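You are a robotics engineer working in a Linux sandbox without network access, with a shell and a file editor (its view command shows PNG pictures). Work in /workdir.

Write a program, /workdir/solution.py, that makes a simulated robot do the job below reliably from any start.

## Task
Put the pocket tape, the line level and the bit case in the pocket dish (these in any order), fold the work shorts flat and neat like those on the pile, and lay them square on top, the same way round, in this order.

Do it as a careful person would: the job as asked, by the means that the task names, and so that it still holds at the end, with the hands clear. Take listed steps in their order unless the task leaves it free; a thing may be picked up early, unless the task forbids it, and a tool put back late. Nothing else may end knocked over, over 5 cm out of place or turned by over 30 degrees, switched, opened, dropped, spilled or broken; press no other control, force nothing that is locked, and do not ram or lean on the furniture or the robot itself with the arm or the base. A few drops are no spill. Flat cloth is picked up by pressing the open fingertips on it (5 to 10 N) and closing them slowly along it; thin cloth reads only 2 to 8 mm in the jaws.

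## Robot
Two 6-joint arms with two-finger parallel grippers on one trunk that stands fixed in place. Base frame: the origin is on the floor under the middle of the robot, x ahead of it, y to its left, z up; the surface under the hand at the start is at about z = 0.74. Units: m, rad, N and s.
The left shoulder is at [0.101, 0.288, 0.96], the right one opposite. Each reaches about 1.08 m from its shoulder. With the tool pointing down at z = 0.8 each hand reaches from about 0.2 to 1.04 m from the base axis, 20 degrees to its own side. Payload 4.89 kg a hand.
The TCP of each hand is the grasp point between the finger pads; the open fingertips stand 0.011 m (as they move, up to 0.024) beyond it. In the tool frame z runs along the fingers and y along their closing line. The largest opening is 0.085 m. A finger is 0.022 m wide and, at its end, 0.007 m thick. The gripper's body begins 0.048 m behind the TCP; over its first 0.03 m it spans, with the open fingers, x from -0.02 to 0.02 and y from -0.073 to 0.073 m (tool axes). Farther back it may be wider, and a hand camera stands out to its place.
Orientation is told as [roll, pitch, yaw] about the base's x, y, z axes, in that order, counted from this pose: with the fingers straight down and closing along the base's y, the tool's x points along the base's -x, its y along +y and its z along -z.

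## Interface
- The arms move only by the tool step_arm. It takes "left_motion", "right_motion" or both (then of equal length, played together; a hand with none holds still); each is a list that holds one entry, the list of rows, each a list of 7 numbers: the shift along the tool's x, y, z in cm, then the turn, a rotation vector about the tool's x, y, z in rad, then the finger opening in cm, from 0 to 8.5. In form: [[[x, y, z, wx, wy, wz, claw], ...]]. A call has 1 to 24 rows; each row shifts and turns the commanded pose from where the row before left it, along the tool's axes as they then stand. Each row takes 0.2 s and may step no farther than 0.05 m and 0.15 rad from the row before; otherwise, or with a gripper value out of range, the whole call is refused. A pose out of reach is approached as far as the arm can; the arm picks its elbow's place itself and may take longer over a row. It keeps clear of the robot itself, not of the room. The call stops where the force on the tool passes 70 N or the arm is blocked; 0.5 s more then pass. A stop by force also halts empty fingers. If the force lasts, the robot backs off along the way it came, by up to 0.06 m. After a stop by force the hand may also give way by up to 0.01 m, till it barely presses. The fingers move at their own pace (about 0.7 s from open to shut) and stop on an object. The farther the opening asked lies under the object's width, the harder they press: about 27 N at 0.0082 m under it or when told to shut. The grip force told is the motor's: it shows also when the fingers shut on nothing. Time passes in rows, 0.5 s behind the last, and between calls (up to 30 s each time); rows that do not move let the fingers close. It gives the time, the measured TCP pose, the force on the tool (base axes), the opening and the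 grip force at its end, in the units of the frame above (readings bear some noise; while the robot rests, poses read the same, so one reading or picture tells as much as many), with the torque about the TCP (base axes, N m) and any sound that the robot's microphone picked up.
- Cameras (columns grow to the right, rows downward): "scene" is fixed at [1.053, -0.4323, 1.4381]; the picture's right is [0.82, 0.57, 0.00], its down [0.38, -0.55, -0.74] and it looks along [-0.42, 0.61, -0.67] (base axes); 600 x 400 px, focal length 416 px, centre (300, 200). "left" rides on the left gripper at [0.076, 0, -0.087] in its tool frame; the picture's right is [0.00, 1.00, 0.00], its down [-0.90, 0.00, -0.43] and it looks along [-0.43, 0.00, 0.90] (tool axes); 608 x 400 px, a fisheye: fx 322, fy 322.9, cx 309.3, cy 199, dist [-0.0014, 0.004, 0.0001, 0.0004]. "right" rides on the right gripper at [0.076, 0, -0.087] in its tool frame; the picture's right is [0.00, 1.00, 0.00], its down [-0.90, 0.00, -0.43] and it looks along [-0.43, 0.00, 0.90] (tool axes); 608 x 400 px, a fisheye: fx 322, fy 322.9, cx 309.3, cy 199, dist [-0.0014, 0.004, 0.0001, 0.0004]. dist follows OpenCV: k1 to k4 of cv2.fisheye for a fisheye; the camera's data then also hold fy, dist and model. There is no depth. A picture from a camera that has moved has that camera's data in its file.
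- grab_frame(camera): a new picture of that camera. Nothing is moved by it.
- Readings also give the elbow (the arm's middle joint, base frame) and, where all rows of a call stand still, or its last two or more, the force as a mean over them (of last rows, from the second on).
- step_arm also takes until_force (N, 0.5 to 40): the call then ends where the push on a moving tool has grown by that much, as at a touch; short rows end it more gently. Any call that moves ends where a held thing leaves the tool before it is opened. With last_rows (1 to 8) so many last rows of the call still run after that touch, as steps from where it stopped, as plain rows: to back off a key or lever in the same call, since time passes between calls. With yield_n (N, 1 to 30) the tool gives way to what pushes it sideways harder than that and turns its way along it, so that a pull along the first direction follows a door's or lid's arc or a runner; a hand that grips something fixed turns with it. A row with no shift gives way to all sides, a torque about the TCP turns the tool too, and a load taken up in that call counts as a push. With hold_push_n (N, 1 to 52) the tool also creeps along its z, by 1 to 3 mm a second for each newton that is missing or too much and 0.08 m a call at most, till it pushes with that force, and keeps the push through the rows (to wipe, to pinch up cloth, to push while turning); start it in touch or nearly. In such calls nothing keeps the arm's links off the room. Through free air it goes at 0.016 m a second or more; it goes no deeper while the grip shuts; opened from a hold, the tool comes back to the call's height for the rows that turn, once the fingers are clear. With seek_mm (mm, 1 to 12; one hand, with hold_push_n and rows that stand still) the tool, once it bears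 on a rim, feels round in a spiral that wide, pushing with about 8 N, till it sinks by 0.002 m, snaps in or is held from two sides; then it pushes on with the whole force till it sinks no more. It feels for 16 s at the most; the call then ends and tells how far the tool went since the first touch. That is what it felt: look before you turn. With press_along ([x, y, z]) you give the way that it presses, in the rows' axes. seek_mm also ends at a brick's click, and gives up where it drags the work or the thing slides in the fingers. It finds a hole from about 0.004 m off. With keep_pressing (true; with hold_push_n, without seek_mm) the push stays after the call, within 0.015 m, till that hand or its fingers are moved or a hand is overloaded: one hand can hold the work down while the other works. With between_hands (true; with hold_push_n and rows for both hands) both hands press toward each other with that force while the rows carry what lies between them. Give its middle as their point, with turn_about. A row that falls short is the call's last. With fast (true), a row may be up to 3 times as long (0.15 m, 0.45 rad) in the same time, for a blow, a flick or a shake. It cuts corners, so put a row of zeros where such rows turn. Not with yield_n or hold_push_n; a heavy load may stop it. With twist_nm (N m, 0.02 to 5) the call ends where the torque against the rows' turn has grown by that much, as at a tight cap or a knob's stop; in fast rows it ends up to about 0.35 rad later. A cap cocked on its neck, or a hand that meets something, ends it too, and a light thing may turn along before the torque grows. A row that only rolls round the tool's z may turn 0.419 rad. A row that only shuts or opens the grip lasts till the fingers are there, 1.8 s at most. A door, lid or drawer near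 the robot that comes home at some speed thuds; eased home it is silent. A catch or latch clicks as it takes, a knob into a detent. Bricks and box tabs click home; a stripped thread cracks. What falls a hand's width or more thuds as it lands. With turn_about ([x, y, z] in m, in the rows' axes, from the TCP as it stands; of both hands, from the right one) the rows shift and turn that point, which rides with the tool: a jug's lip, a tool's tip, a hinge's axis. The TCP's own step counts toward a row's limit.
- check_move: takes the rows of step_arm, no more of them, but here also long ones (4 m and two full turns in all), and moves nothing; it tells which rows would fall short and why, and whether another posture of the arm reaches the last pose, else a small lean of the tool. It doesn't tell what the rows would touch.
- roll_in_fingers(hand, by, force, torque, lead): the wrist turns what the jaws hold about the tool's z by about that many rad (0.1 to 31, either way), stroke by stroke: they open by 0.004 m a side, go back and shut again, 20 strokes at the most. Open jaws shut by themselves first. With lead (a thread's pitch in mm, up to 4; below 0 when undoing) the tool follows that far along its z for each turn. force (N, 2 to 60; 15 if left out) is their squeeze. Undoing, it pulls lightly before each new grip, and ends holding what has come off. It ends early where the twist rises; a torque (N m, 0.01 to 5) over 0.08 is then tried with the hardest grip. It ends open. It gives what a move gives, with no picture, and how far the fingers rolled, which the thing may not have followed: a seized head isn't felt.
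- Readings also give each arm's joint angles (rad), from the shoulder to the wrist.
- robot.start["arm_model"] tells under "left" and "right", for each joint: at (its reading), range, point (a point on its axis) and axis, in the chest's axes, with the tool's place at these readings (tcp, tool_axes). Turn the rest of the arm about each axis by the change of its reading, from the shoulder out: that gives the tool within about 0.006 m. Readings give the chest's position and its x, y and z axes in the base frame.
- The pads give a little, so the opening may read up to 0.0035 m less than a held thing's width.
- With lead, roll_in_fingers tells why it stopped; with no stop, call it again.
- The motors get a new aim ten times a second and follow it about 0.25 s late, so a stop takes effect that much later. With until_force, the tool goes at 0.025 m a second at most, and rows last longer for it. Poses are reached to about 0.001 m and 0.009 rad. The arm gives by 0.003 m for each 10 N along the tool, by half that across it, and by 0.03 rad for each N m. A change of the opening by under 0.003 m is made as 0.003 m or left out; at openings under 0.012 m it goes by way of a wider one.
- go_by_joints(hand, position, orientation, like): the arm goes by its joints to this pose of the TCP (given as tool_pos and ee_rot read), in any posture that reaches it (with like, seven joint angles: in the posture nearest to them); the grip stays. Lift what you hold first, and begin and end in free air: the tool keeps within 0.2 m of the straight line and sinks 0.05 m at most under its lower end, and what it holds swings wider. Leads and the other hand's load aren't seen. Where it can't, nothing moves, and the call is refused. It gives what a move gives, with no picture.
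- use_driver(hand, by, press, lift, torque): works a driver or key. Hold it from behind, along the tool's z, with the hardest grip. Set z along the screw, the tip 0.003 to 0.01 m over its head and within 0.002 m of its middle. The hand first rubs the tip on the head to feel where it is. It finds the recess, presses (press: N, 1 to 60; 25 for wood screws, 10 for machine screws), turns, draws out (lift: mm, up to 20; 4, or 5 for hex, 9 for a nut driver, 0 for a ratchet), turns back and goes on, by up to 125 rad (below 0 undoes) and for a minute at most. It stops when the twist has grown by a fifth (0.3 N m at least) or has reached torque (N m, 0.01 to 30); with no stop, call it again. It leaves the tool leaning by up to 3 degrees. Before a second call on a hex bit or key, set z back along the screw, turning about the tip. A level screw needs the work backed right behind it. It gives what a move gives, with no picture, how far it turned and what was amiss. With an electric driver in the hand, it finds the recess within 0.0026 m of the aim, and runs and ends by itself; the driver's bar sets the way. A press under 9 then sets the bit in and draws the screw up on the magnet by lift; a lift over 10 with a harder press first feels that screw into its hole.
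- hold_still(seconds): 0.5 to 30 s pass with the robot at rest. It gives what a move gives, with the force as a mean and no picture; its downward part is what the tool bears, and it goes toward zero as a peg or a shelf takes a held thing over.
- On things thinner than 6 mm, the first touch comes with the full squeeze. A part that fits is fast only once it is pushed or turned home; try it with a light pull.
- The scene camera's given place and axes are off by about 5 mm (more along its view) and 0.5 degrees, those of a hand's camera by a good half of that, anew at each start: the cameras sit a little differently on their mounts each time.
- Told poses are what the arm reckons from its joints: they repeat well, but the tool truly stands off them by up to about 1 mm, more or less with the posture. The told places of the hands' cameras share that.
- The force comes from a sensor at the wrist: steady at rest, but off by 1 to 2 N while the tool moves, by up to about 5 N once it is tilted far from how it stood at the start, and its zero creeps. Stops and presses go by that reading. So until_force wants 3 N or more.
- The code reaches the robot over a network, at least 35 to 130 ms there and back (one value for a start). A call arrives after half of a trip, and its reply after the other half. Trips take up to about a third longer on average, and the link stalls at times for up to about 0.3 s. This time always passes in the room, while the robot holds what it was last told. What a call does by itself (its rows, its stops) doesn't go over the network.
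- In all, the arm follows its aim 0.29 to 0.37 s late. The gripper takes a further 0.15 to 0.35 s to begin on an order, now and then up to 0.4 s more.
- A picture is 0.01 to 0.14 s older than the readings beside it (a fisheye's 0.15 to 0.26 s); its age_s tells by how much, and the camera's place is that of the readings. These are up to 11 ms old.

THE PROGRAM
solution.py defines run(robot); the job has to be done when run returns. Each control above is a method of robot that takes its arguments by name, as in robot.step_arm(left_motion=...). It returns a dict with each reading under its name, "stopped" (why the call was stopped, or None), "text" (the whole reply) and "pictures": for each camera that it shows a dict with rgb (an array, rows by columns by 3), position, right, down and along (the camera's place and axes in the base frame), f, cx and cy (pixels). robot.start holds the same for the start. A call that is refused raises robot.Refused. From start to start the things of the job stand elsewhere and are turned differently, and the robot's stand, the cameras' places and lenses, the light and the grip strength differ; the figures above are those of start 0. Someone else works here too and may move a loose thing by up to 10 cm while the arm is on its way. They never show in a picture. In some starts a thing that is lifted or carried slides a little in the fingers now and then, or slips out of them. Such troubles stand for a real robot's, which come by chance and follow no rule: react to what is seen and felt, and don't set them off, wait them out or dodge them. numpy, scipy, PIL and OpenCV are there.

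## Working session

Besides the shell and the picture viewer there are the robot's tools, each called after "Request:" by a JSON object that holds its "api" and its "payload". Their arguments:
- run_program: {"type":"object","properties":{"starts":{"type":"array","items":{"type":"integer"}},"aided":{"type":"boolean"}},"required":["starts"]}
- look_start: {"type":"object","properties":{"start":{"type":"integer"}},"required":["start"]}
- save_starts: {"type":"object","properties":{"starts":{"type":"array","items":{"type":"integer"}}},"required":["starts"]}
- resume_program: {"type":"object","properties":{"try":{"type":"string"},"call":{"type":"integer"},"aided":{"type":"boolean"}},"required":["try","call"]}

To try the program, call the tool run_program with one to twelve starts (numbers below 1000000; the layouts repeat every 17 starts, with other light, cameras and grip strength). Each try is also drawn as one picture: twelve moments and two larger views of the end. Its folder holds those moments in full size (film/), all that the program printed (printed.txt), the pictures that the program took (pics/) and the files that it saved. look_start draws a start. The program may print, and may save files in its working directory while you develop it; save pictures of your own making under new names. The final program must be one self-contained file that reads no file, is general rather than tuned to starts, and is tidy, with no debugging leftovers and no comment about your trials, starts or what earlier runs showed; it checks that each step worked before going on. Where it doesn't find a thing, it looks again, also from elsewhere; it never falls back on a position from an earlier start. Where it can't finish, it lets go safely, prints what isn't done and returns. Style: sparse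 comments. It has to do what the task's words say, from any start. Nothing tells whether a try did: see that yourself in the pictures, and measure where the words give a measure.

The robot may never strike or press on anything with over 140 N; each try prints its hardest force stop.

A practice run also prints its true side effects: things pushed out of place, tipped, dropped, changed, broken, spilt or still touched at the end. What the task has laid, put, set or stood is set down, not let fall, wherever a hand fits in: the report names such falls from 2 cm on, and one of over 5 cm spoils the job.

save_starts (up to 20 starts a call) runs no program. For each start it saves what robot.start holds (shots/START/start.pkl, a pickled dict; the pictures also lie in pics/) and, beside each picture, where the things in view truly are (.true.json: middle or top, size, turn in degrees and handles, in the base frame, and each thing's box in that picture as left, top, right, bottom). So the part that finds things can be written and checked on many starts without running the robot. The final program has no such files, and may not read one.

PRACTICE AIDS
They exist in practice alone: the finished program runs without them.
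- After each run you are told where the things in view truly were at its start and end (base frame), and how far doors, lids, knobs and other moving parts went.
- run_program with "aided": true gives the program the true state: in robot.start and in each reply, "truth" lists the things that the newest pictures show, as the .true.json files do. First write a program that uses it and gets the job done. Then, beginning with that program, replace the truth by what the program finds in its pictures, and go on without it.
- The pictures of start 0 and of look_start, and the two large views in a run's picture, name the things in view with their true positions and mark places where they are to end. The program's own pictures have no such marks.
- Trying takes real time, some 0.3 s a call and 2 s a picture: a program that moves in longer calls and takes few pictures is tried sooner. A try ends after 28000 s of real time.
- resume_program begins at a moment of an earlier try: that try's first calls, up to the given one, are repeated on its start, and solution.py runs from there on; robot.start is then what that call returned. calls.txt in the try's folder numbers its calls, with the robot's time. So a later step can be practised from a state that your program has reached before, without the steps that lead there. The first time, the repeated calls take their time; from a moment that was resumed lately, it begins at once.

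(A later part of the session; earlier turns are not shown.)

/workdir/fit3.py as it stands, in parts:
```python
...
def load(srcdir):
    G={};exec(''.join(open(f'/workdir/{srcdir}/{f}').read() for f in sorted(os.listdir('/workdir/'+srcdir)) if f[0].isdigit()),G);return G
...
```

View /workdir/v/a.png

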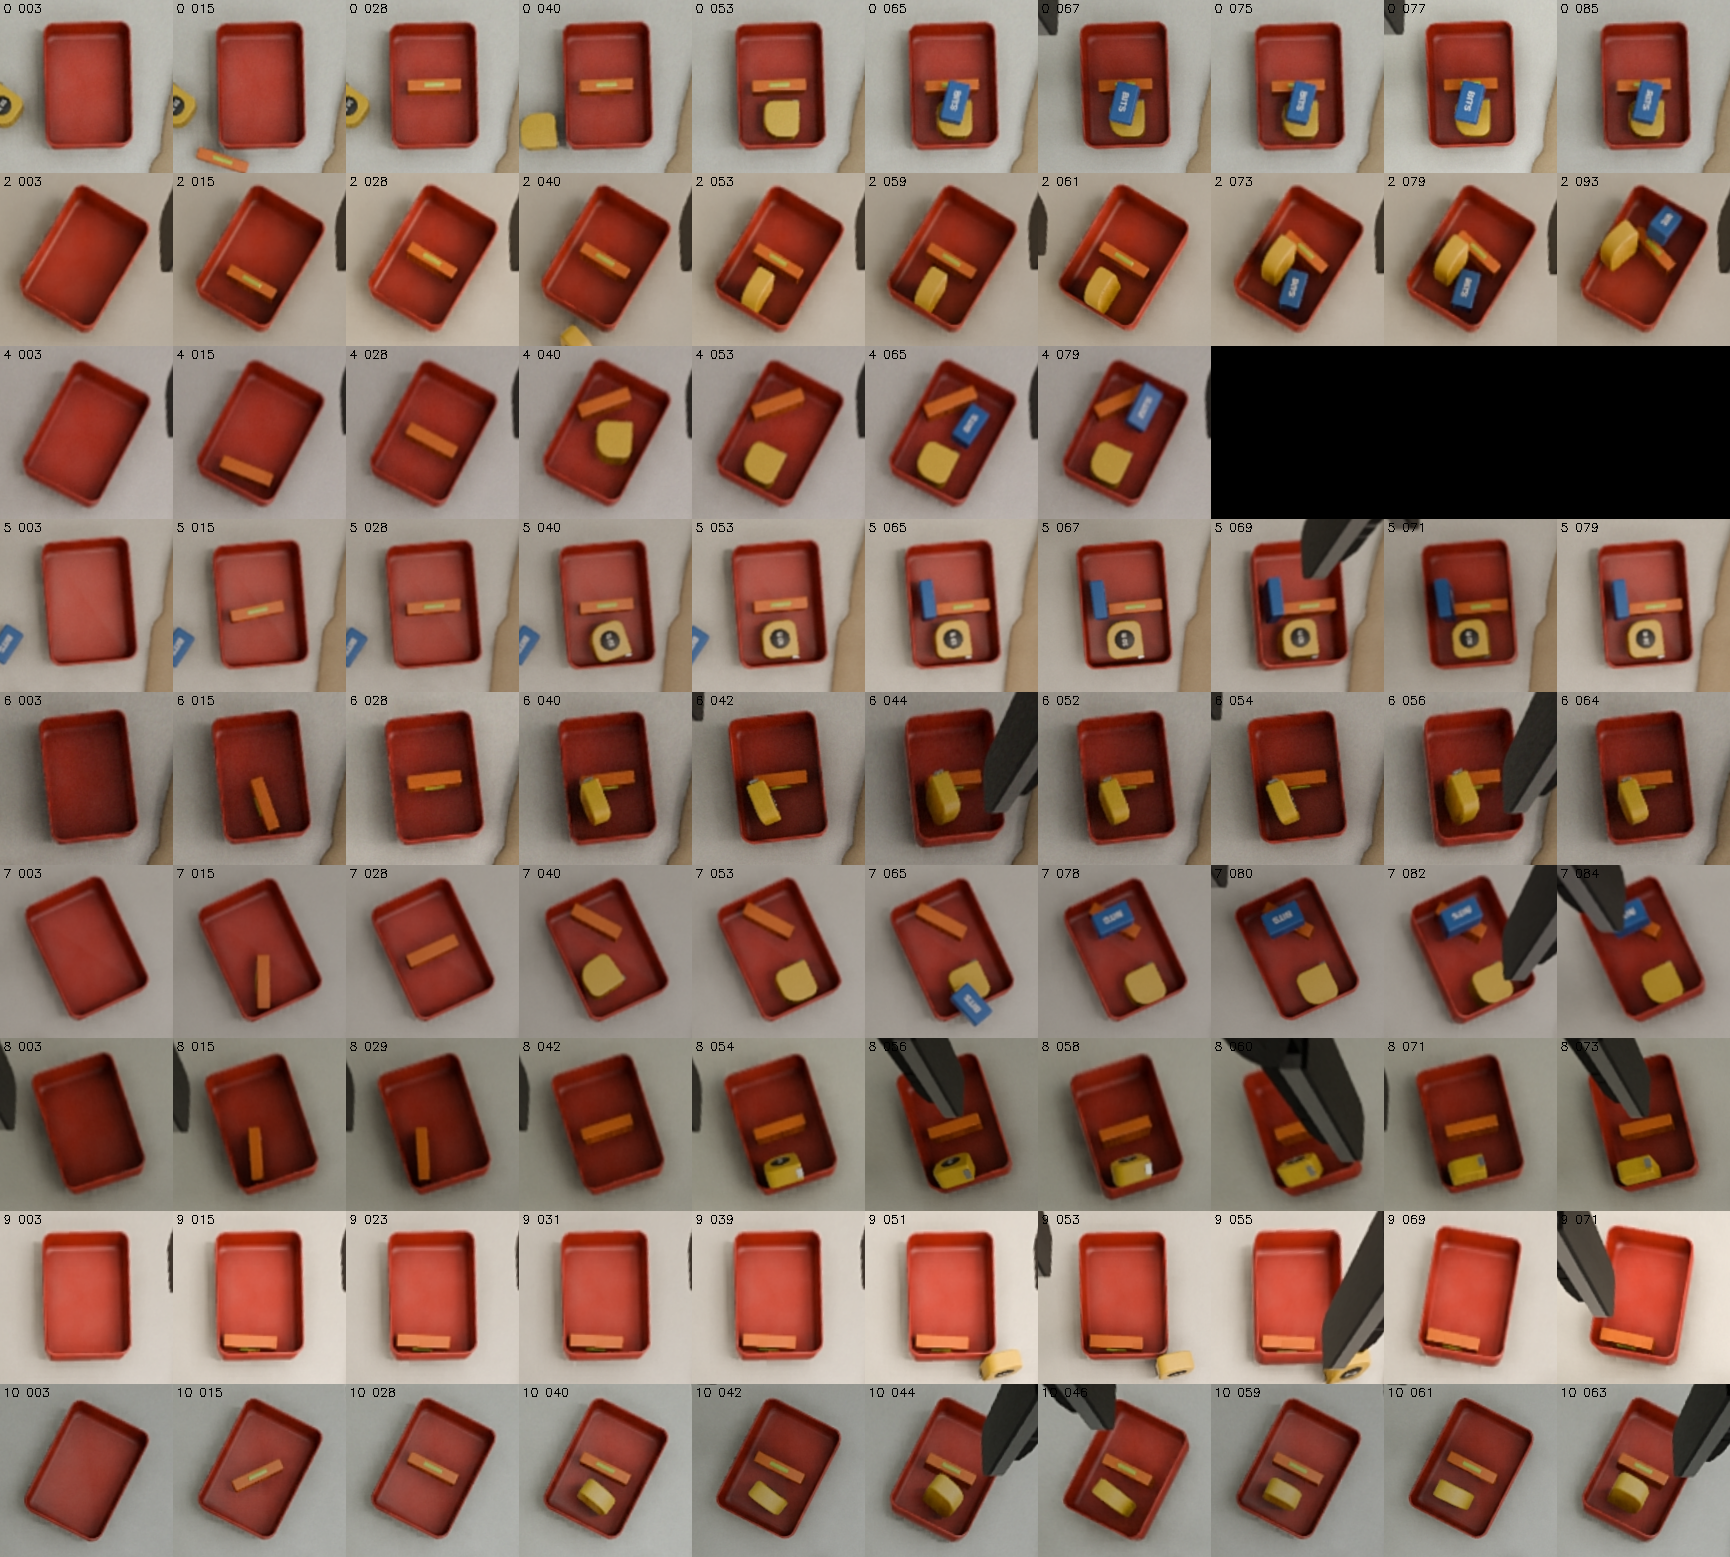

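```bash
cd /workdir && awk '/^67 look/,/^75 look/' runs/027_start0/log.txt | cut -c1-110; echo; awk '/^15 look/,/^29 look/' runs/027_start8/log.txt | cut -c1-110; echo; awk '/^15 look/,/^23 look/' runs/027_start9/log.txt | cut -c1-110;  awk '/^39 look/,/^51 look/' runs/027_start9/log.txt | cut -c1-110; python3 - <<'E'
import pickle,glob
r=pickle.load(open('/workdir/runs/027_start0/c003.pkl','rb'))
for t in r['truth']:
    if t['name'] in('pocket tape','bit case','line level','dish','pocket dish'): print(t)
E
```

```text
67 look left survey<fill_dish<_main
    find orange [0.9034 0.2485] -1.532 0.62
    find yellow [0.8559 0.2446] -0.034 0.62
68 110.4 pick l[0.88, 0.244, 0.831] F-0.3 op84.7 
69 look left pick<fill_dish<_main
    find blue [0.8821 0.245 ] -0.237 1.0
    find blue [0.878 0.246] -0.24 1.0
    find blue [0.8739 0.2471] -0.24 1.0
    find blue [0.8723 0.2476] -0.241 0.83
70 112.4 pick l[0.882, 0.245, 0.802] F0.1 op51.9 
71 114.4 pick l[0.882, 0.245, 0.782] F0.6 op51.9 stopped in row 7 (left hand): the force on the tool changed b
72 115.7 set_free l[0.882, 0.245, 0.782] F-0.7 op64.0 
73 116.8 set_free l[0.882, 0.245, 0.838] F-0.6 op64.0 
74 118.9 survey l[0.779, 0.3, 1.1] F0.0 op85.1 
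75 look left survey<fill_dish<_main

15 look left survey<fill_dish<_main
    find DISH [0.9583 0.3522] 0.314 1.0
    find orange [0.9226 0.3612] 0.061 1.0
    find yellow [0.6587 0.383 ] 0.678 1.0
    find blue [0.7284 0.2992] 1.139 1.0
16 27.5 pick l[0.922, 0.362, 0.831] F-0.3 op85.1 
17 look left pick<fill_dish<_main
    find orange [0.919  0.3619] 0.072 0.9
    find orange [0.9225 0.3621] 0.072 0.8
    find orange [0.9063 0.3609] 0.077 0.75
    find orange [0.9182 0.3618] 0.071 0.7
18 29.6 pick l[0.918, 0.362, 0.803] F0.3 op38.3 
19 31.9 pick l[0.919, 0.362, 0.767] F0.2 op38.3 
20 33.7 pick l[0.919, 0.362, 0.769] F2.6 op16.0 
21 34.9 pick l[0.919, 0.362, 0.815] F-1.7 op16.0 
22 37.8 put l[0.958, 0.352, 0.815] F-0.8 op16.0 
23 look left put<put<fill_dish<_main
    find DISH [0.9544 0.339 ] 0.317 0.68
24 40.9 put l[0.919, 0.362, 0.815] F-1.0 op16.0 
25 44.0 set_free l[0.919, 0.362, 0.768] F0.5 op16.0 stopped in row 10 (left hand): the force on the tool chang
26 45.4 set_free l[0.919, 0.362, 0.768] F-0.1 op28.1 
27 46.6 set_free l[0.918, 0.362, 0.843] F-0.5 op28.1 
28 48.9 survey l[0.78, 0.3, 1.1] F-0.8 op85.1 
29 look left survey<fill_dish<_main

15 look left survey<fill_dish<_main
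    find DISH [0.957  0.2355] 0.023 1.0
    find orange [0.8957 0.2462] -1.611 0.99
    find yellow [0.7426 0.1704] 0.696 1.0
    find blue [0.6422 0.1729] -0.428 0.98
16 30.0 pick l[0.895, 0.246, 0.831] F0.0 op84.7 
17 look left pick<fill_dish<_main
    find orange [0.8928 0.2448] -1.613 1.0
    find orange [0.8926 0.2432] -1.617 0.89
    find orange [0.8925 0.2413] -1.624 0.8
    find orange [0.8924 0.2391] -1.621 0.75
18 32.3 pick l[0.893, 0.245, 0.802] F0.2 op38.5 
19 33.9 pick l[0.893, 0.245, 0.792] F1.0 op38.5 stopped in row 5 (left hand): the force on the tool changed by
20 35.3 set_free l[0.893, 0.245, 0.792] F0.3 op50.4 
21 36.5 set_free l[0.892, 0.245, 0.841] F-0.2 op50.4 
22 39.8 survey l[0.78, 0.301, 1.1] F-1.0 op85.1 
23 look left survey<fill_dish<_main
39 look left survey<fill_dish<_main
    find DISH [0.9573 0.2358] 0.022 1.0
    find orange [0.8959 0.2462] -1.617 0.99
    find yellow [0.7432 0.1704] 0.696 1.0
    find blue [0.6425 0.1727] -0.428 0.99
40 70.9 pick l[0.743, 0.17, 0.831] F0.0 op85.1 
41 look left pick<fill_dish<_main
    find yellow [0.7404 0.1677] 0.708 1.0
42 72.8 pick l[0.74, 0.167, 0.799] F0.0 op73.3 
43 75.2 pick l[0.74, 0.168, 0.764] F0.0 op73.3 
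44 77.5 pick l[0.74, 0.168, 0.764] F-0.1 op48.0 
45 78.8 pick l[0.741, 0.168, 0.812] F-0.8 op48.0 
46 80.4 put l[0.856, 0.212, 0.811] F-1.0 op48.0 
47 82.0 put l[0.856, 0.212, 0.811] F0.1 op75.9 
48 83.5 set_free l[0.856, 0.212, 0.811] F0.0 op85.1 
49 84.5 set_free l[0.857, 0.213, 0.831] F-0.4 op85.1 
50 86.9 survey l[0.78, 0.3, 1.1] F-0.1 op85.1 
51 look left survey<fill_dish<_main
{'name': 'pocket tape', 'centre': [0.872, 0.373, 0.752], 'size': [0.053, 0.048, 0.024], 'yaw': 145.0, 'tilt': 0, 'foot_top_z': [0.74, 0.764]}
{'name': 'dish', 'top': [0.898, 0.254, 0.744], 'size': [0.114, 0.164], 'yaw': -89.0}
{'name': 'line level', 'centre': [0.706, 0.353, 0.749], 'size': [0.075, 0.016, 0.018], 'yaw': 51.0, 'tilt': 0, 'foot_top_z': [0.74, 0.758]}
{'name': 'bit case', 'centre': [0.671, 0.241, 0.749], 'size': [0.052, 0.03, 0.018], 'yaw': 122.0, 'tilt': 0, 'foot_top_z': [0.74, 0.758]}
{'name': 'pocket dish', 'centre': [0.898, 0.254, 0.755], 'size': [0.12, 0.17, 0.03], 'yaw': -89.0, 'tilt': 0, 'foot_top_z': [0.74, 0.77]}
```

```bash
cd /workdir && ls && cat build.sh && wc -l src/* && cat src/1_head.py src/2_*.py
```

```text
build.sh
cmp.py
csim.py
cstat.py
dry.py
dry2.py
dtest.py
etest.py
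etest2.py
etest3.py
exp1.py
exp2.py
exp3.py
exp4.py
fit.py
fit2.py
fit3.py
fit4.py
fit5.py
fit6.py
fstest.py
ftest.py
ftest2.py
ftest3.py
geo.py
itest.py
kin.py
lib0.py
lib1.py
mont.py
ntest.py
pics
ptest.py
runs
shots
show.py
solution.py
src
src_014
src_016
src_026
src_old1
start0
stest.py
stest2.py
t1.py
ttest.py
v
vw.py
wtest.py
#!/bin/bash
cd /workdir
cat src/[1-6]_*.py > solution.py
for x in "$@"; do cat src/$x.py >> solution.py; done
python3 -c "compile(open('solution.py').read(),'s','exec')" && wc -l solution.py
   94 src/1_head.py
  128 src/2_sight.py
  147 src/3_arms.py
  136 src/4_items.py
  274 src/5_cloth.py
   16 src/6_run.py
   31 src/dbg.py
   24 src/dev.py
   15 src/drop.py
  865 total
"""Puts the pocket things in the dish, folds the work shorts and lays them on the pile."""
from collections import namedtuple
from contextlib import suppress
from itertools import repeat, zip_longest

import cv2
import numpy as np
from scipy.ndimage import binary_fill_holes, binary_opening, map_coordinates, spline_filter
from scipy.optimize import minimize
from scipy.spatial.transform import Rotation

HANDS = ('left', 'right')
TABLE = 0.74
PILE_TOP = TABLE + 0.032
DISH_FLOOR, DISH_RIM = TABLE + 0.004, TABLE + 0.03
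WIDE = 8.5
ARM = 0.806
SEEN = 0.6
DOWN = np.diag([-1.0, 1.0, -1.0])
UP = np.array([0.0, 0.0, 1.0])


class Failed(Exception):
    """A step can't be finished."""


def vec(*values):
    return np.array(values, float)


def unit(angle):
    return np.array([np.cos(angle), np.sin(angle)])


def bearing(v):
    return np.arctan2(v[1], v[0])


def turned(points, angle):
    c, s = np.cos(angle), np.sin(angle)
    return np.asarray(points, float) @ np.array([[c, s], [-s, c]])


def wrap(angle, period=2 * np.pi):
    return (angle + period / 2) % period - period / 2


class Place(namedtuple('Place', 'xy angle score', defaults=[1.0])):
    """Where a thing lies on the table, and how well it was seen."""

    def at(self, *local):
        return self.xy + turned(local, self.angle)

    def local(self, xy):
        return turned(xy - self.xy, -self.angle)

    def covers(self, xy, size, margin):
        return (np.abs(self.local(xy)) < size / 2 + margin).all(-1)


def box(length, width, chamfer):
    a, b, c = length / 2, width / 2, chamfer
    side = np.array([(a - c, -b), (a, c - b), (a, b - c), (a - c, b)])
    return np.vstack([side, -side])


# Outlines run counterclockwise. The shorts' x runs from the hem to the waist.
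Shape = namedtuple('Shape', 'colour outline heights grain period')
SEAM = np.array([(0.188, 0.0), (0.178, 0.011), (0.16, 0.018), (0.0, 0.034), (0.0, 0.316), (0.168, 0.3),
                 (0.188, 0.283), (0.23, 0.28), (0.28, 0.269), (0.33, 0.251), (0.38, 0.229), (0.437, 0.197),
                 (0.478, 0.197)])
STACK = np.array([(-0.134, 0.156), (-0.136, -0.118), (-0.104, -0.135), (0.046, -0.151), (0.06, -0.135),
                  (0.06, -0.059), (0.093, -0.044), (0.131, -0.044), (0.134, 0.156)])
PILE_SIZE, DISH_SIZE = vec(0.278, 0.317), vec(0.17, 0.12)
OPEN = Shape('cloth', np.vstack([SEAM * (1, -1), SEAM[:0:-1]]), (0.004, 0.008), 0.008, 2 * np.pi)
HALF = Shape('cloth', np.vstack([SEAM * (1, -1), (0.478, 0.0)]), (0.006, 0.018), 0.008, 2 * np.pi)
FOLDED = Shape('cloth', STACK, (0.008, 0.024), 0.008, 2 * np.pi)
PILE = Shape('cloth', STACK, (0.008, 0.028), 0.008, 2 * np.pi)
DISH = Shape('red', box(*DISH_SIZE, 0.008), (0.002, 0.03), 0.004, np.pi)

# Each thing has its slot along the dish and its turn there. The level goes in first, across the middle.
Item = namedtuple('Item', 'shape length width slot turn')
ITEMS = {
    'line level': Item(Shape('orange', box(0.075, 0.016, 0.001), (0.002, 0.018), 0.003, np.pi),
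                       0.075, 0.016, 0.0, np.pi / 2),
    'pocket tape': Item(Shape('yellow', box(0.051, 0.048, 0.009), (0.004, 0.022), 0.003, np.pi / 2),
                        0.051, 0.051, -0.045, 0.0),
    'bit case': Item(Shape('blue', box(0.052, 0.03, 0.001), (0.002, 0.018), 0.003, np.pi),
                     0.052, 0.03, 0.045, 0.0),
}

# Hue range in degrees, and the least saturations to try, with the table taken as white.
COLOURS = {'cloth': (22, 52, (0.12, 0.08)), 'yellow': (33, 62, (0.3, 0.18)), 'orange': (14, 31, (0.3,)),
           'red': (-15, 14, (0.3,)), 'blue': (-170, -120, (0.17,))}


def rim(outline, spacing):
    """Evenly spaced points on an outline, and their outward normals."""
    sides = np.roll(outline, -1, 0) - outline
    lengths = np.linalg.norm(sides, axis=1)
    ends = np.cumsum(lengths)
    way = np.arange(spacing / 2, ends[-1], spacing)
    k = np.searchsorted(ends, way)
    along = sides[k] / lengths[k, None]
    return outline[k] + along * (way - ends[k] + lengths[k])[:, None], along[:, ::-1] * (1, -1)


def grid(middle, radius, cell):
    steps = np.arange(-round(radius / cell), round(radius / cell) + 1) * cell
    return np.stack(np.meshgrid(steps, steps, indexing='ij'), -1) + middle


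def sample(camera, image, points):
    """The image's values where the camera sees this 2D array of points; 0 outside of it."""
    ray = points - camera['position']
    x, y = ray @ camera['right'], ray @ camera['down']
    r = np.hypot(x, y) + 1e-9
    t = np.arctan2(r, ray @ camera['along'])
    scale = t * np.polyval([*camera['dist'][::-1], 1], t * t) / r
    u, v = camera['cx'] + camera['f'] * scale * x, camera['cy'] + camera['fy'] * scale * y
    return cv2.remap(image.astype(np.float32), u.astype(np.float32), v.astype(np.float32), cv2.INTER_LINEAR)


def level(xy, z):
    return np.concatenate([xy, np.full(np.shape(xy)[:-1] + (1,), z)], -1)


def mount_error(camera, tcp, axes):
    """How far the wide open fingertips appear from their true place, in tool axes; None if the two disagree."""
    shade = np.log(cv2.GaussianBlur(camera['rgb'].max(2).astype(np.float32), (0, 0), 1) + 20)
    shifts = grid((0, 0), 0.008, 0.0002)
    found = []
    for side in (-1, 1):
        edge = [(vec(x, side * 0.0425), vec(0, side)) for x in np.linspace(-0.006, 0.006, 5)]
        edge += [(vec(0.0085, side * y), vec(-1, 0)) for y in np.linspace(0.044, 0.048, 5)]
        contrast = sum(sign * sample(camera, shade, tcp + level(shifts + p - sign * 0.0006 * inward, 0.011) @ axes.T)
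                       for p, inward in edge for sign in (1, -1))
        found.append(shifts.reshape(-1, 2)[contrast.argmax()])
    return vec(*np.mean(found, 0), 0) if (np.abs(found[0] - found[1]) < (0.0015, 0.005)).all() else None


def match(shape, plan, places, angles):
    """Fits the outline to a plan that is +1 on the thing, -1 beside it and 0 where it can't be told."""
    cell = shape.grain / 2
    points, normals = rim(shape.outline, shape.grain)
    signs = np.repeat([1.0, -1.0], len(points))
    half = int(np.linalg.norm(points, axis=1).max() / cell) + 5
    smooth = spline_filter(plan)

    def probes(angle, gap):
        return turned(np.vstack([points - normals * gap, points + normals * gap]), angle)

    def read(pose, gap):
        return map_coordinates(smooth, (probes(pose[2], gap) + pose[:2] - places[0, 0]).T / cell, prefilter=False)

    best = (-np.inf,)
    for angle in angles:
        kernel = np.zeros((2 * half + 1,) * 2, np.float32)
        np.add.at(kernel, tuple(np.rint(probes(angle, 3 * cell) / cell + half).astype(int).T), signs)
        _, score, _, (j, i) = cv2.minMaxLoc(cv2.matchTemplate(plan, kernel, cv2.TM_CCORR))
        best = max(best, (score, *places[i + half, j + half], angle))
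    simplex = best[1:] + np.vstack([np.zeros(3), np.diag([cell, cell, 2 / half])])
    pose = minimize(lambda p: -signs @ (read(p, cell) + read(p, 2 * cell)), simplex[0], method='Nelder-Mead',
                    options={'initial_simplex': simplex, 'xatol': 1e-4, 'fatol': 0.01}).x
    sides = (signs * read(pose, 3 * cell)).reshape(2, -1)
    return Place(pose[:2], pose[2], np.mean(sides.mean(1) / np.maximum(np.abs(sides).mean(1), 0.3)))


class Sight:
    """A hand camera's picture, sorted by colour."""

    def __init__(self, camera):
        self.camera = camera
        rgb = cv2.GaussianBlur(camera['rgb'].astype(np.float32), (0, 0), 0.8) + 1
        below = self.sample(rgb, grid(vec(*camera['position'][:2]) + (0.15, 0), 0.35, 0.01), TABLE).reshape(-1, 3)
        lightness = below.min(1)
        white = np.median(below[lightness >= np.percentile(lightness[lightness > 0], 85)], 0)
        hue, self.saturation, value = cv2.split(cv2.cvtColor(rgb / white, cv2.COLOR_RGB2HSV))
        self.hue = wrap(hue, 360)
        dark = (value < 0.33) & (self.saturation < 0.45)
        fingers = cv2.morphologyEx(dark.astype(np.uint8), cv2.MORPH_OPEN, np.ones((5, 5)))
        _, parts = cv2.connectedComponents(cv2.morphologyEx(fingers, cv2.MORPH_CLOSE, np.ones((13, 13))))
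        own = np.isin(parts, parts[-1][parts[-1] > 0])
        self.hidden = cv2.dilate(own.astype(np.uint8), np.ones((9, 9))) > 0
        self.dark = value < 0.15

    def sample(self, image, xy, z):
        return sample(self.camera, image, level(xy, z))

    def mask(self, colour, least):
        low, high, _ = COLOURS[colour]
        mask = (self.hue > low) & (self.hue < high) & (self.saturation > least) & ~self.dark & ~self.hidden
        if colour == 'orange':
            between = cv2.morphologyEx(mask.astype(np.uint8), cv2.MORPH_CLOSE, np.ones((25, 25))) > 0
            mask |= between & (self.hue > 30) & (self.hue < 90) & (self.saturation > 0.25)
        return mask if colour == 'cloth' else binary_fill_holes(mask)

    def clutter(self, xy, dish):
        """1 where anything stands on the table or on the dish's floor, else 0."""
        low, high, _ = COLOURS[DISH.colour]
        coloured = (self.saturation > 0.13) & ~self.hidden
        things, anything = (np.minimum(self.sample(mask, xy, TABLE + 0.002), self.sample(mask, xy, TABLE + 0.016))
                            for mask in (coloured & ((self.hue < low) | (self.hue > high)), coloured))
        return np.where(dish.covers(xy, DISH_SIZE, -0.007), things, anything)

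    def find(self, shape, near, radius, angle=None, spread=0.25, pile=None, floor=TABLE):
        """The best place for the shape within radius of near (and spread of angle), leaving the pile aside."""
        size = np.linalg.norm(shape.outline, axis=1).max()
        step = min(0.2, 2 * shape.grain / size)
        if angle is None:
            angles = np.arange(-0.5, 0.5, step / shape.period) * shape.period
        else:
            angles = angle + np.arange(-round(spread / step), round(spread / step) + 1) * step
        places = grid(near, radius + size + 4 * shape.grain, shape.grain / 2)
        found = []
        for least in COLOURS[shape.colour][2]:
            evidence = np.where(self.mask(shape.colour, least), 1.0, np.where(self.hidden, 0.0, -1.0))
            plan = np.minimum(*(self.sample(evidence, places, floor + height) for height in shape.heights))
            if pile:
                plan[pile.covers(places, PILE_SIZE, 0.015)] = 0
            found.append(match(shape, cv2.GaussianBlur(plan, (0, 0), 1.2), places, angles))
        return max(found, key=lambda place: place.score)
```

```bash
cd /workdir && cat src/3_*.py src/4_items.py
```

```text
Pose = namedtuple('Pose', 'tcp axes claw', defaults=[None] * 3)


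def tool(yaw=0.0, lean=0.0, toward=0.0):
    """Tool axes, turned by yaw, with the fingers leaning toward that bearing."""
    tilt = Rotation.from_rotvec(vec(*unit(toward - np.pi / 2), 0) * lean)
    return (tilt * Rotation.from_euler('z', yaw)).as_matrix() @ DOWN


def finger_length(claw):
    return np.interp(claw, [2, 4, 5, 6, 7, 8.5], [0.024, 0.0225, 0.021, 0.019, 0.0165, 0.011])


def touching(xy, z, axes, claw):
    """The pose that has the fingertips' lowest edge at this place."""
    edge = -0.011 * np.clip(axes[2, 0] / 0.15, -1, 1)
    return Pose(vec(*xy, z) - axes @ (edge, 0, finger_length(claw)), axes, claw)


def view(xy, z, yaw=0.0):
    return Pose(vec(*xy, z), tool(yaw, 0.1, yaw + np.pi), WIDE)


class Rig:
    """Both arms, and the pose that each was last told."""

    def __init__(self, robot):
        self.robot, self.reading = robot, robot.start
        chest = vec(*robot.start['chest position'])
        self.shoulder = {hand: vec(*robot.start['arm_model'][hand]['point'][0][:2], 0) + chest for hand in HANDS}
        self.aim = {hand: Pose(*self.measured(hand), WIDE) for hand in HANDS}
        self.mount_errors = {hand: [] for hand in HANDS}

    def measured(self, hand):
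        axes = Rotation.from_euler('xyz', self.reading[hand + '_ee_rot']).as_matrix() @ DOWN
        return vec(*self.reading[hand + '_tool_pos']), axes

    def opening(self, hand):
        return self.reading[hand + '_opening']

    def tips(self, hand):
        tcp, axes, claw = self.aim[hand]
        return tcp + axes[:, 2] * finger_length(max(claw, self.opening(hand) * 100))

    def stretch(self, hand, pose):
        """The distance that the upper arm and forearm have to span."""
        fingers = pose.axes[:, 2]
        wrist = pose.tcp - 0.242 * fingers - self.shoulder[hand]
        far = np.hypot(*wrist[:2])
        pan = bearing(wrist) + np.arcsin(0.133 / far) * (1 if hand == 'left' else -1)
        pitch = np.arctan2(fingers[:2] @ unit(pan), -fingers[2])
        return np.hypot(np.sqrt(far ** 2 - 0.133 ** 2) - 0.1 * np.cos(pitch), wrist[2] - 0.1 * np.sin(pitch))

    def reach(self, hand, xy, z, axes, claw=0.0):
        """The pose with the fingertips at this place, leaning outward as far as the arm needs."""
        outward = bearing(xy - self.shoulder[hand][:2])
        for lean in np.arange(0, 1.2, 0.02):
            leaning = tool(0, lean, outward) @ DOWN @ axes
            pose = Pose(vec(*xy, z) - leaning[:, 2] * finger_length(claw), leaning, claw)
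            if self.stretch(hand, pose) < ARM:
                return pose
        raise Failed(f'the {hand} hand does not reach that far')

    def lean_to(self, hand, xy, z, yaw, toward):
        """The most upright axes, leaning toward that bearing only, with which the hand gets there."""
        for lean in np.arange(0, 1.0, 0.02):
            if self.stretch(hand, touching(xy, z, tool(yaw, lean, toward), 0)) < ARM + 0.002:
                return tool(yaw, lean, toward)
        raise Failed(f'the {hand} hand does not reach that far')

    def play(self, paths, **options):
        """Takes each hand through its poses, one a row. Tells whether it ended at a touch."""
        for first in range(0, max(map(len, paths.values())), 24):
            motions, before = {}, dict(self.aim)
            for hand, path in paths.items():
                rows = []
                for pose in path[first:first + 24]:
                    tcp, axes, _ = self.aim[hand]
                    turn = Rotation.from_matrix(axes.T @ pose.axes).as_rotvec()
                    rows.append(vec(*100 * axes.T @ (pose.tcp - tcp), *turn, pose.claw).tolist())
                    self.aim[hand] = pose
                motions[hand + '_motion'] = [rows]
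            try:
                self.reading = self.robot.step_arm(**motions, **options)
            except self.robot.Refused as reason:
                self.aim = before
                raise Failed(f'a move was refused: {reason}') from None
            short = max([self.settle(hand, bool(options)) for hand in paths])
            stopped = self.reading['stopped']
            if stopped and 'until_force' in options:
                return True
            if stopped or (short > 0.02 and not options):
                raise Failed(stopped or 'an arm fell short of its aim')
        return False

    def settle(self, hand, by_feel):
        """Takes over the measured pose where the hand did not end at its aim, and tells how far off it was."""
        tcp, axes = self.measured(hand)
        tcp -= vec(*self.reading[hand + '_force']) * (0.00015, 0.00015, 0.0003)
        aim = self.aim[hand]
        miss = np.linalg.norm(tcp - aim.tcp)
        twist = Rotation.from_matrix(aim.axes.T @ axes).magnitude()
        self.aim[hand] = Pose(tcp if by_feel or miss > 0.003 else aim.tcp, axes if twist > 0.04 else aim.axes, aim.claw)
        return miss

    def go(self, ways, step=0.048, **options):
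        """Moves the hands together, straight from pose to pose. What a pose leaves out stays as it is."""
        now = {hand: self.aim[hand] for hand in ways}
        paths = {hand: [] for hand in ways}
        for goals in zip_longest(*ways.values(), fillvalue=Pose()):
            goals = {hand: Pose(*(old if new is None else new for old, new in zip(now[hand], goal)))
                     for hand, goal in zip(ways, goals)}
            shifts = {hand: goals[hand].tcp - now[hand].tcp for hand in ways}
            turns = {hand: Rotation.from_matrix(now[hand].axes.T @ goals[hand].axes).as_rotvec() for hand in ways}
            rows = max(max(np.linalg.norm(shifts[hand]) / step, np.linalg.norm(turns[hand]) / 0.145) for hand in ways)
            for t in np.linspace(0, 1, max(1, int(np.ceil(rows))) + 1)[1:]:
                for hand in ways:
                    axes = now[hand].axes @ Rotation.from_rotvec(turns[hand] * t).as_matrix()
                    paths[hand].append(Pose(now[hand].tcp + shifts[hand] * t, axes, goals[hand].claw))
            now = goals
        return self.play(paths, **options)

    def move(self, hand, *poses, **options):
        return self.go({hand: poses}, **options)

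    def look(self, hand, *poses):
        """Goes through the poses, comes to rest and takes a picture."""
        if poses:
            self.move(hand, *poses, Pose())
        camera = dict(self.robot.grab_frame(camera=hand)['pictures'][hand])
        tcp, axes = self.measured(hand)
        error = mount_error(camera, tcp, axes) if self.opening(hand) > 0.084 else None
        if error is not None:
            self.mount_errors[hand].append(error)
        if self.mount_errors[hand]:
            camera['position'] = camera['position'] - axes @ np.median(self.mount_errors[hand], 0)
        return Sight(camera)

    def search(self, hand, views, name, shape, near, radius, **limits):
        """Looks from one place after another until the thing is seen."""
        for pose in views:
            place = self.look(hand, pose).find(shape, near, radius, **limits)
            if place.score > SEEN:
                return place
        raise Failed(f'cannot find {name}')


ITEM_AREA = vec(0.82, 0.3), 0.3
ITEM_VIEWS = [view((0.78, 0.3), 1.1), view((0.84, 0.2), 1.03), view((0.7, 0.36), 1.05), view((0.74, 0.1), 1.1)]
GRASP, CARRY = 0.003, 0.048

Hold = namedtuple('Hold', 'yaw shift width')


def least_score(place, dish):
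    """A thing that has slipped at the dish may lie tilted or on its side, and fit its outline less well."""
    return 0.35 if dish.covers(place.xy, DISH_SIZE, 0.04) else SEEN


def survey(rig):
    """The dish, and each thing that is seen with the picture that shows it."""
    dish, seen = Place(None, 0, 0), dict.fromkeys(ITEMS, (Place(None, 0, -1), None))
    for pose in ITEM_VIEWS:
        sight = rig.look('left', pose)
        if dish.score < SEEN:
            dish = sight.find(DISH, *ITEM_AREA)
        for name, item in ITEMS.items():
            if seen[name][0].score < SEEN:
                seen[name] = max(seen[name], (sight.find(item.shape, *ITEM_AREA), sight), key=lambda s: s[0].score)
        if min(dish.score, *(place.score for place, _ in seen.values())) > SEEN:
            break
    if dish.score < SEEN:
        raise Failed('cannot find the pocket dish')
    return dish, {name: found for name, found in seen.items() if found[0].score > least_score(found[0], dish)}


def choose_grasp(item, place, sight, dish):
    """The hold, and the gap beside the thing, that keep the fingers off its neighbours."""
    room = (item.length - item.width) / 4
    holds = [Hold(place.angle, shift, item.width) for shift in (0, room, -room)]
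    holds.append(Hold(place.angle + np.pi / 2, 0, item.length))

    def crowding(grasp):
        (yaw, shift, width), gap = grasp
        finger = np.stack(np.meshgrid(np.linspace(-0.015, 0.015, 11), np.linspace(0.004, gap + 0.013, 10)), -1)
        tips = np.vstack([(finger + (shift, width / 2)) * (1, side) for side in (-1, 1)])
        clutter = sight.clutter(place.xy + turned(tips, yaw), dish).mean()
        return clutter - 5 * gap + 3 * abs(shift) + 0.06 * (width > item.width)

    grasps = [(hold, gap) for hold in holds for gap in (0.011, 0.008, 0.005) if hold.width + 2 * gap < 0.0851]
    (yaw, shift, width), gap = min(grasps, key=crowding)
    return Hold(wrap(yaw, np.pi), shift * unit(yaw) @ unit(wrap(yaw, np.pi)), width), gap


def over(rig, xy, z, yaw, claw):
    """The left hand's pose at a small thing. Near the wall the wrist leans away from it."""
    away = np.clip((xy[1] - 0.41) / 0.3, 0, 0.2)
    return rig.reach('left', xy, z, tool(yaw, away, np.pi / 2), claw)


def pick(rig, item, place, sight, dish):
    """Takes the thing by two of its sides. At the dish it may lie on the rim or on another thing."""
    hold, gap = choose_grasp(item, place, sight, dish)
    sight = rig.look('left', over(rig, place.xy, TABLE + 0.08, hold.yaw, WIDE))
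    floors = np.linspace(DISH_FLOOR, DISH_RIM, 4) if dish.covers(place.xy, DISH_SIZE, 0.03) else [TABLE]
    close, floor = max(((sight.find(item.shape, place.xy, 0.02, place.angle, floor=floor), floor) for floor in floors),
                       key=lambda fit: fit[0].score)
    if close.score < least_score(place, dish):
        raise Failed('it is no longer there')
    hold = hold._replace(yaw=hold.yaw + close.angle - place.angle)
    grip = over(rig, close.xy + hold.shift * unit(hold.yaw), max(TABLE + GRASP, floor - 0.001), hold.yaw, 100 * hold.width)
    rig.move('left', Pose(grip.tcp + 0.035 * UP, grip.axes), Pose(claw=min(WIDE, 100 * (hold.width + 2 * gap))))
    rig.move('left', Pose(grip.tcp), step=0.005, until_force=5)
    if rig.aim['left'].tcp[2] > grip.tcp[2] + (0.006 if floor == TABLE else 0.012):
        raise Failed('the fingers met something')
    rig.move('left', Pose(claw=0), Pose())
    if not 0.01 < rig.opening('left') < hold.width + 0.012:
        raise Failed('the fingers missed it')
    rig.move('left', Pose(grip.tcp + CARRY * UP), step=0.025)
    return hold


def put(rig, item, dish, hold):
    """Sets the held thing down in its part of the dish, or else takes it back."""
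    along = wrap(dish.angle, np.pi)
    heading = hold.yaw + wrap(along + (item.turn if hold.width == item.width else 0) - hold.yaw, np.pi)
    xy = dish.xy + item.slot * unit(along) + hold.shift * unit(heading)
    lifted = rig.aim['left']
    high, low = (over(rig, xy, z, heading, 100 * hold.width)._replace(claw=0)
                 for z in (rig.tips('left')[2], DISH_FLOOR - 0.002))
    rig.move('left', high, Pose(), step=0.035)
    below = rig.look('left').find(DISH, dish.xy, 0.004, dish.angle, 0)
    if below.score > 0.5 and np.linalg.norm(below.xy - dish.xy) < 0.012:
        rig.move('left', low, step=0.005, until_force=4)
        # A thing that has slid in the fingers touches down early, but not above the rim.
        if rig.tips('left')[2] < DISH_RIM:
            return
    rig.move('left', high, lifted, step=0.035)
    raise Failed('it does not go into the dish')


def set_free(rig, hand):
    """Sets down whatever the hand holds, opens a little and rises."""
    height = rig.tips(hand)[2] - TABLE
    if rig.aim[hand].claw == 0 and rig.opening(hand) > 0.002 and height > 0.018:
        rig.move(hand, Pose(rig.aim[hand].tcp - (height - GRASP) * UP), step=0.005, until_force=4)
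    rig.move(hand, Pose(claw=min(WIDE, 100 * rig.opening(hand) + 1.2)))
    rig.move(hand, Pose(rig.aim[hand].tcp + max(0.0, TABLE + 0.08 - rig.tips(hand)[2]) * UP))


def in_dish(item, place, dish, margin):
    return dish.covers(place.xy + turned(item.shape.outline, place.angle), DISH_SIZE, margin).all()


def fill_dish(rig):
    """Puts the pocket things in the dish, and gives the dish."""
    tries, set_down = dict.fromkeys(ITEMS, 0), set()

    def done(name):
        """What has slipped into the dish is set down anew, unless it can't be taken there."""
        settled, stubborn = name in set_down, tries[name] >= 4
        return (name in seen and (settled or stubborn)
                and in_dish(ITEMS[name], seen[name][0], dish, 0.008 if settled and stubborn else 0.001))

    while True:
        dish, seen = survey(rig)
        missing = [name for name in ITEMS if not done(name)]
        if not missing:
            return dish
        name = next((name for name in missing if name in seen and tries[name] < 8), None)
        if name is None:
            raise Failed('left over: ' + ', '.join(missing))
        tries[name] += 1
        try:
            hold = pick(rig, ITEMS[name], *seen[name], dish)
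            set_down.discard(name)
            put(rig, ITEMS[name], dish, hold)
            set_down.add(name)
        except Failed as trouble:
            print(f'Once more with the {name}: {trouble}')
        set_free(rig, 'left')
```

```bash
cd /workdir && cat src/6_run.py src/drop.py src/dbg.py
```

```text
def run(robot):
    rig = Rig(robot)
    undone = ['the pocket things are not all in the dish', 'the shorts do not lie folded square on the pile']
    try:
        tcp = rig.aim['left'].tcp
        rig.go({'left': [Pose(vec(max(tcp[0], 0.35), min(tcp[1], 0.33), tcp[2]))], 'right': PILE_VIEWS[:1]})
        dish = fill_dish(rig)
        del undone[0]
        stack_shorts(rig, dish)
        print('Done.')
    except Failed as trouble:
        print(f'Not done: {" and ".join(undone)} ({trouble}).')
        with suppress(Failed):
            let_go(rig)


def _main(robot):
    global put,stack_shorts
    pt=put;done=set();rng=np.random.default_rng(int(abs(robot.start['pictures']['left']['rgb'].sum()))%100000)
    stack_shorts=lambda *a:None
    def put(rig,item,dish,hold):
        if item.length+item.slot in done: return pt(rig,item,dish,hold)
        done.add(item.length+item.slot)
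        along=wrap(dish.angle,np.pi);heading=hold.yaw+wrap(along+item.turn-hold.yaw,np.pi);xy=dish.xy+item.slot*unit(along);t0=rig.tips('left')
        ts=[t for t in np.linspace(0,1,50) if dish.covers(t0[:2]+(xy-t0[:2])*t,DISH_SIZE,.025)];t=rng.choice(ts)
        rig.move('left',over(rig,t0[:2]+(xy-t0[:2])*t,t0[2],hold.yaw+(heading-hold.yaw)*t,100*hold.width)._replace(claw=0),step=.035)
        rig.move('left',Pose(claw=min(WIDE,100*hold.width+2.5)),Pose())
        raise Failed('test')
    _run(robot)


import pickle as _pk, inspect as _in
_run=run;_find=Sight.find;_look=Rig.look;_play=Rig.play
_S={'n':0,'t':None,'log':open('log.txt','w')}
def _log(*a): print(*a,file=_S['log'],flush=True)
def _who(): return '<'.join(f.function for f in _in.stack()[2:7] if f.function not in('go','move','run','look','play','_look2','_play2','<module>'))
class _Robot:
    def __init__(s,r): s.r=r;s.start=dict(r.start);s.Refused=r.Refused
    def __getattr__(s,k):
        def f(**a):
            o=getattr(s.r,k)(**a);_S['n']+=1;_S['t']=o.get('truth',_S['t']);return o
        return f
def _find2(self,shape,*a,**k):
    p=_find(self,shape,*a,**k)
    nm=[n for n,v in globals().items() if v is shape]+[shape.colour]
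    _log('    find',nm[0],p.xy.round(4),round(p.angle,3),round(p.score,2));return p
def _look2(self,hand,*a):
    s=_look(self,hand,*a);w=_who()
    _pk.dump({'pictures':{hand:s.camera},'truth':_S['t'] or [],'who':w,'aim':{h:tuple(v) for h,v in self.aim.items()}},open(f"c{_S['n']:03d}.pkl",'wb'))
    _log(_S['n'],'look',hand,w);return s
def _play2(self,paths,**o):
    try: return _play(self,paths,**o)
    finally:
        r=self.reading
        _log(_S['n'],r['time_s'],_who().split('<')[0],*[f"{h[0]}{np.round(r[h+'_tool_pos'],3).tolist()} F{r[h+'_force'][2]} op{r[h+'_opening']*1000:.1f}" for h in paths],r['stopped'] or '')
Sight.find=_find2;Rig.look=_look2;Rig.play=_play2
def run(robot):
    r=_Robot(robot)
    r.start.setdefault('arm_model',{'left':{'point':[[.06,.42,0]]},'right':{'point':[[.06,-.42,0]]}})
    (globals().get('_main') or _run)(r)
```

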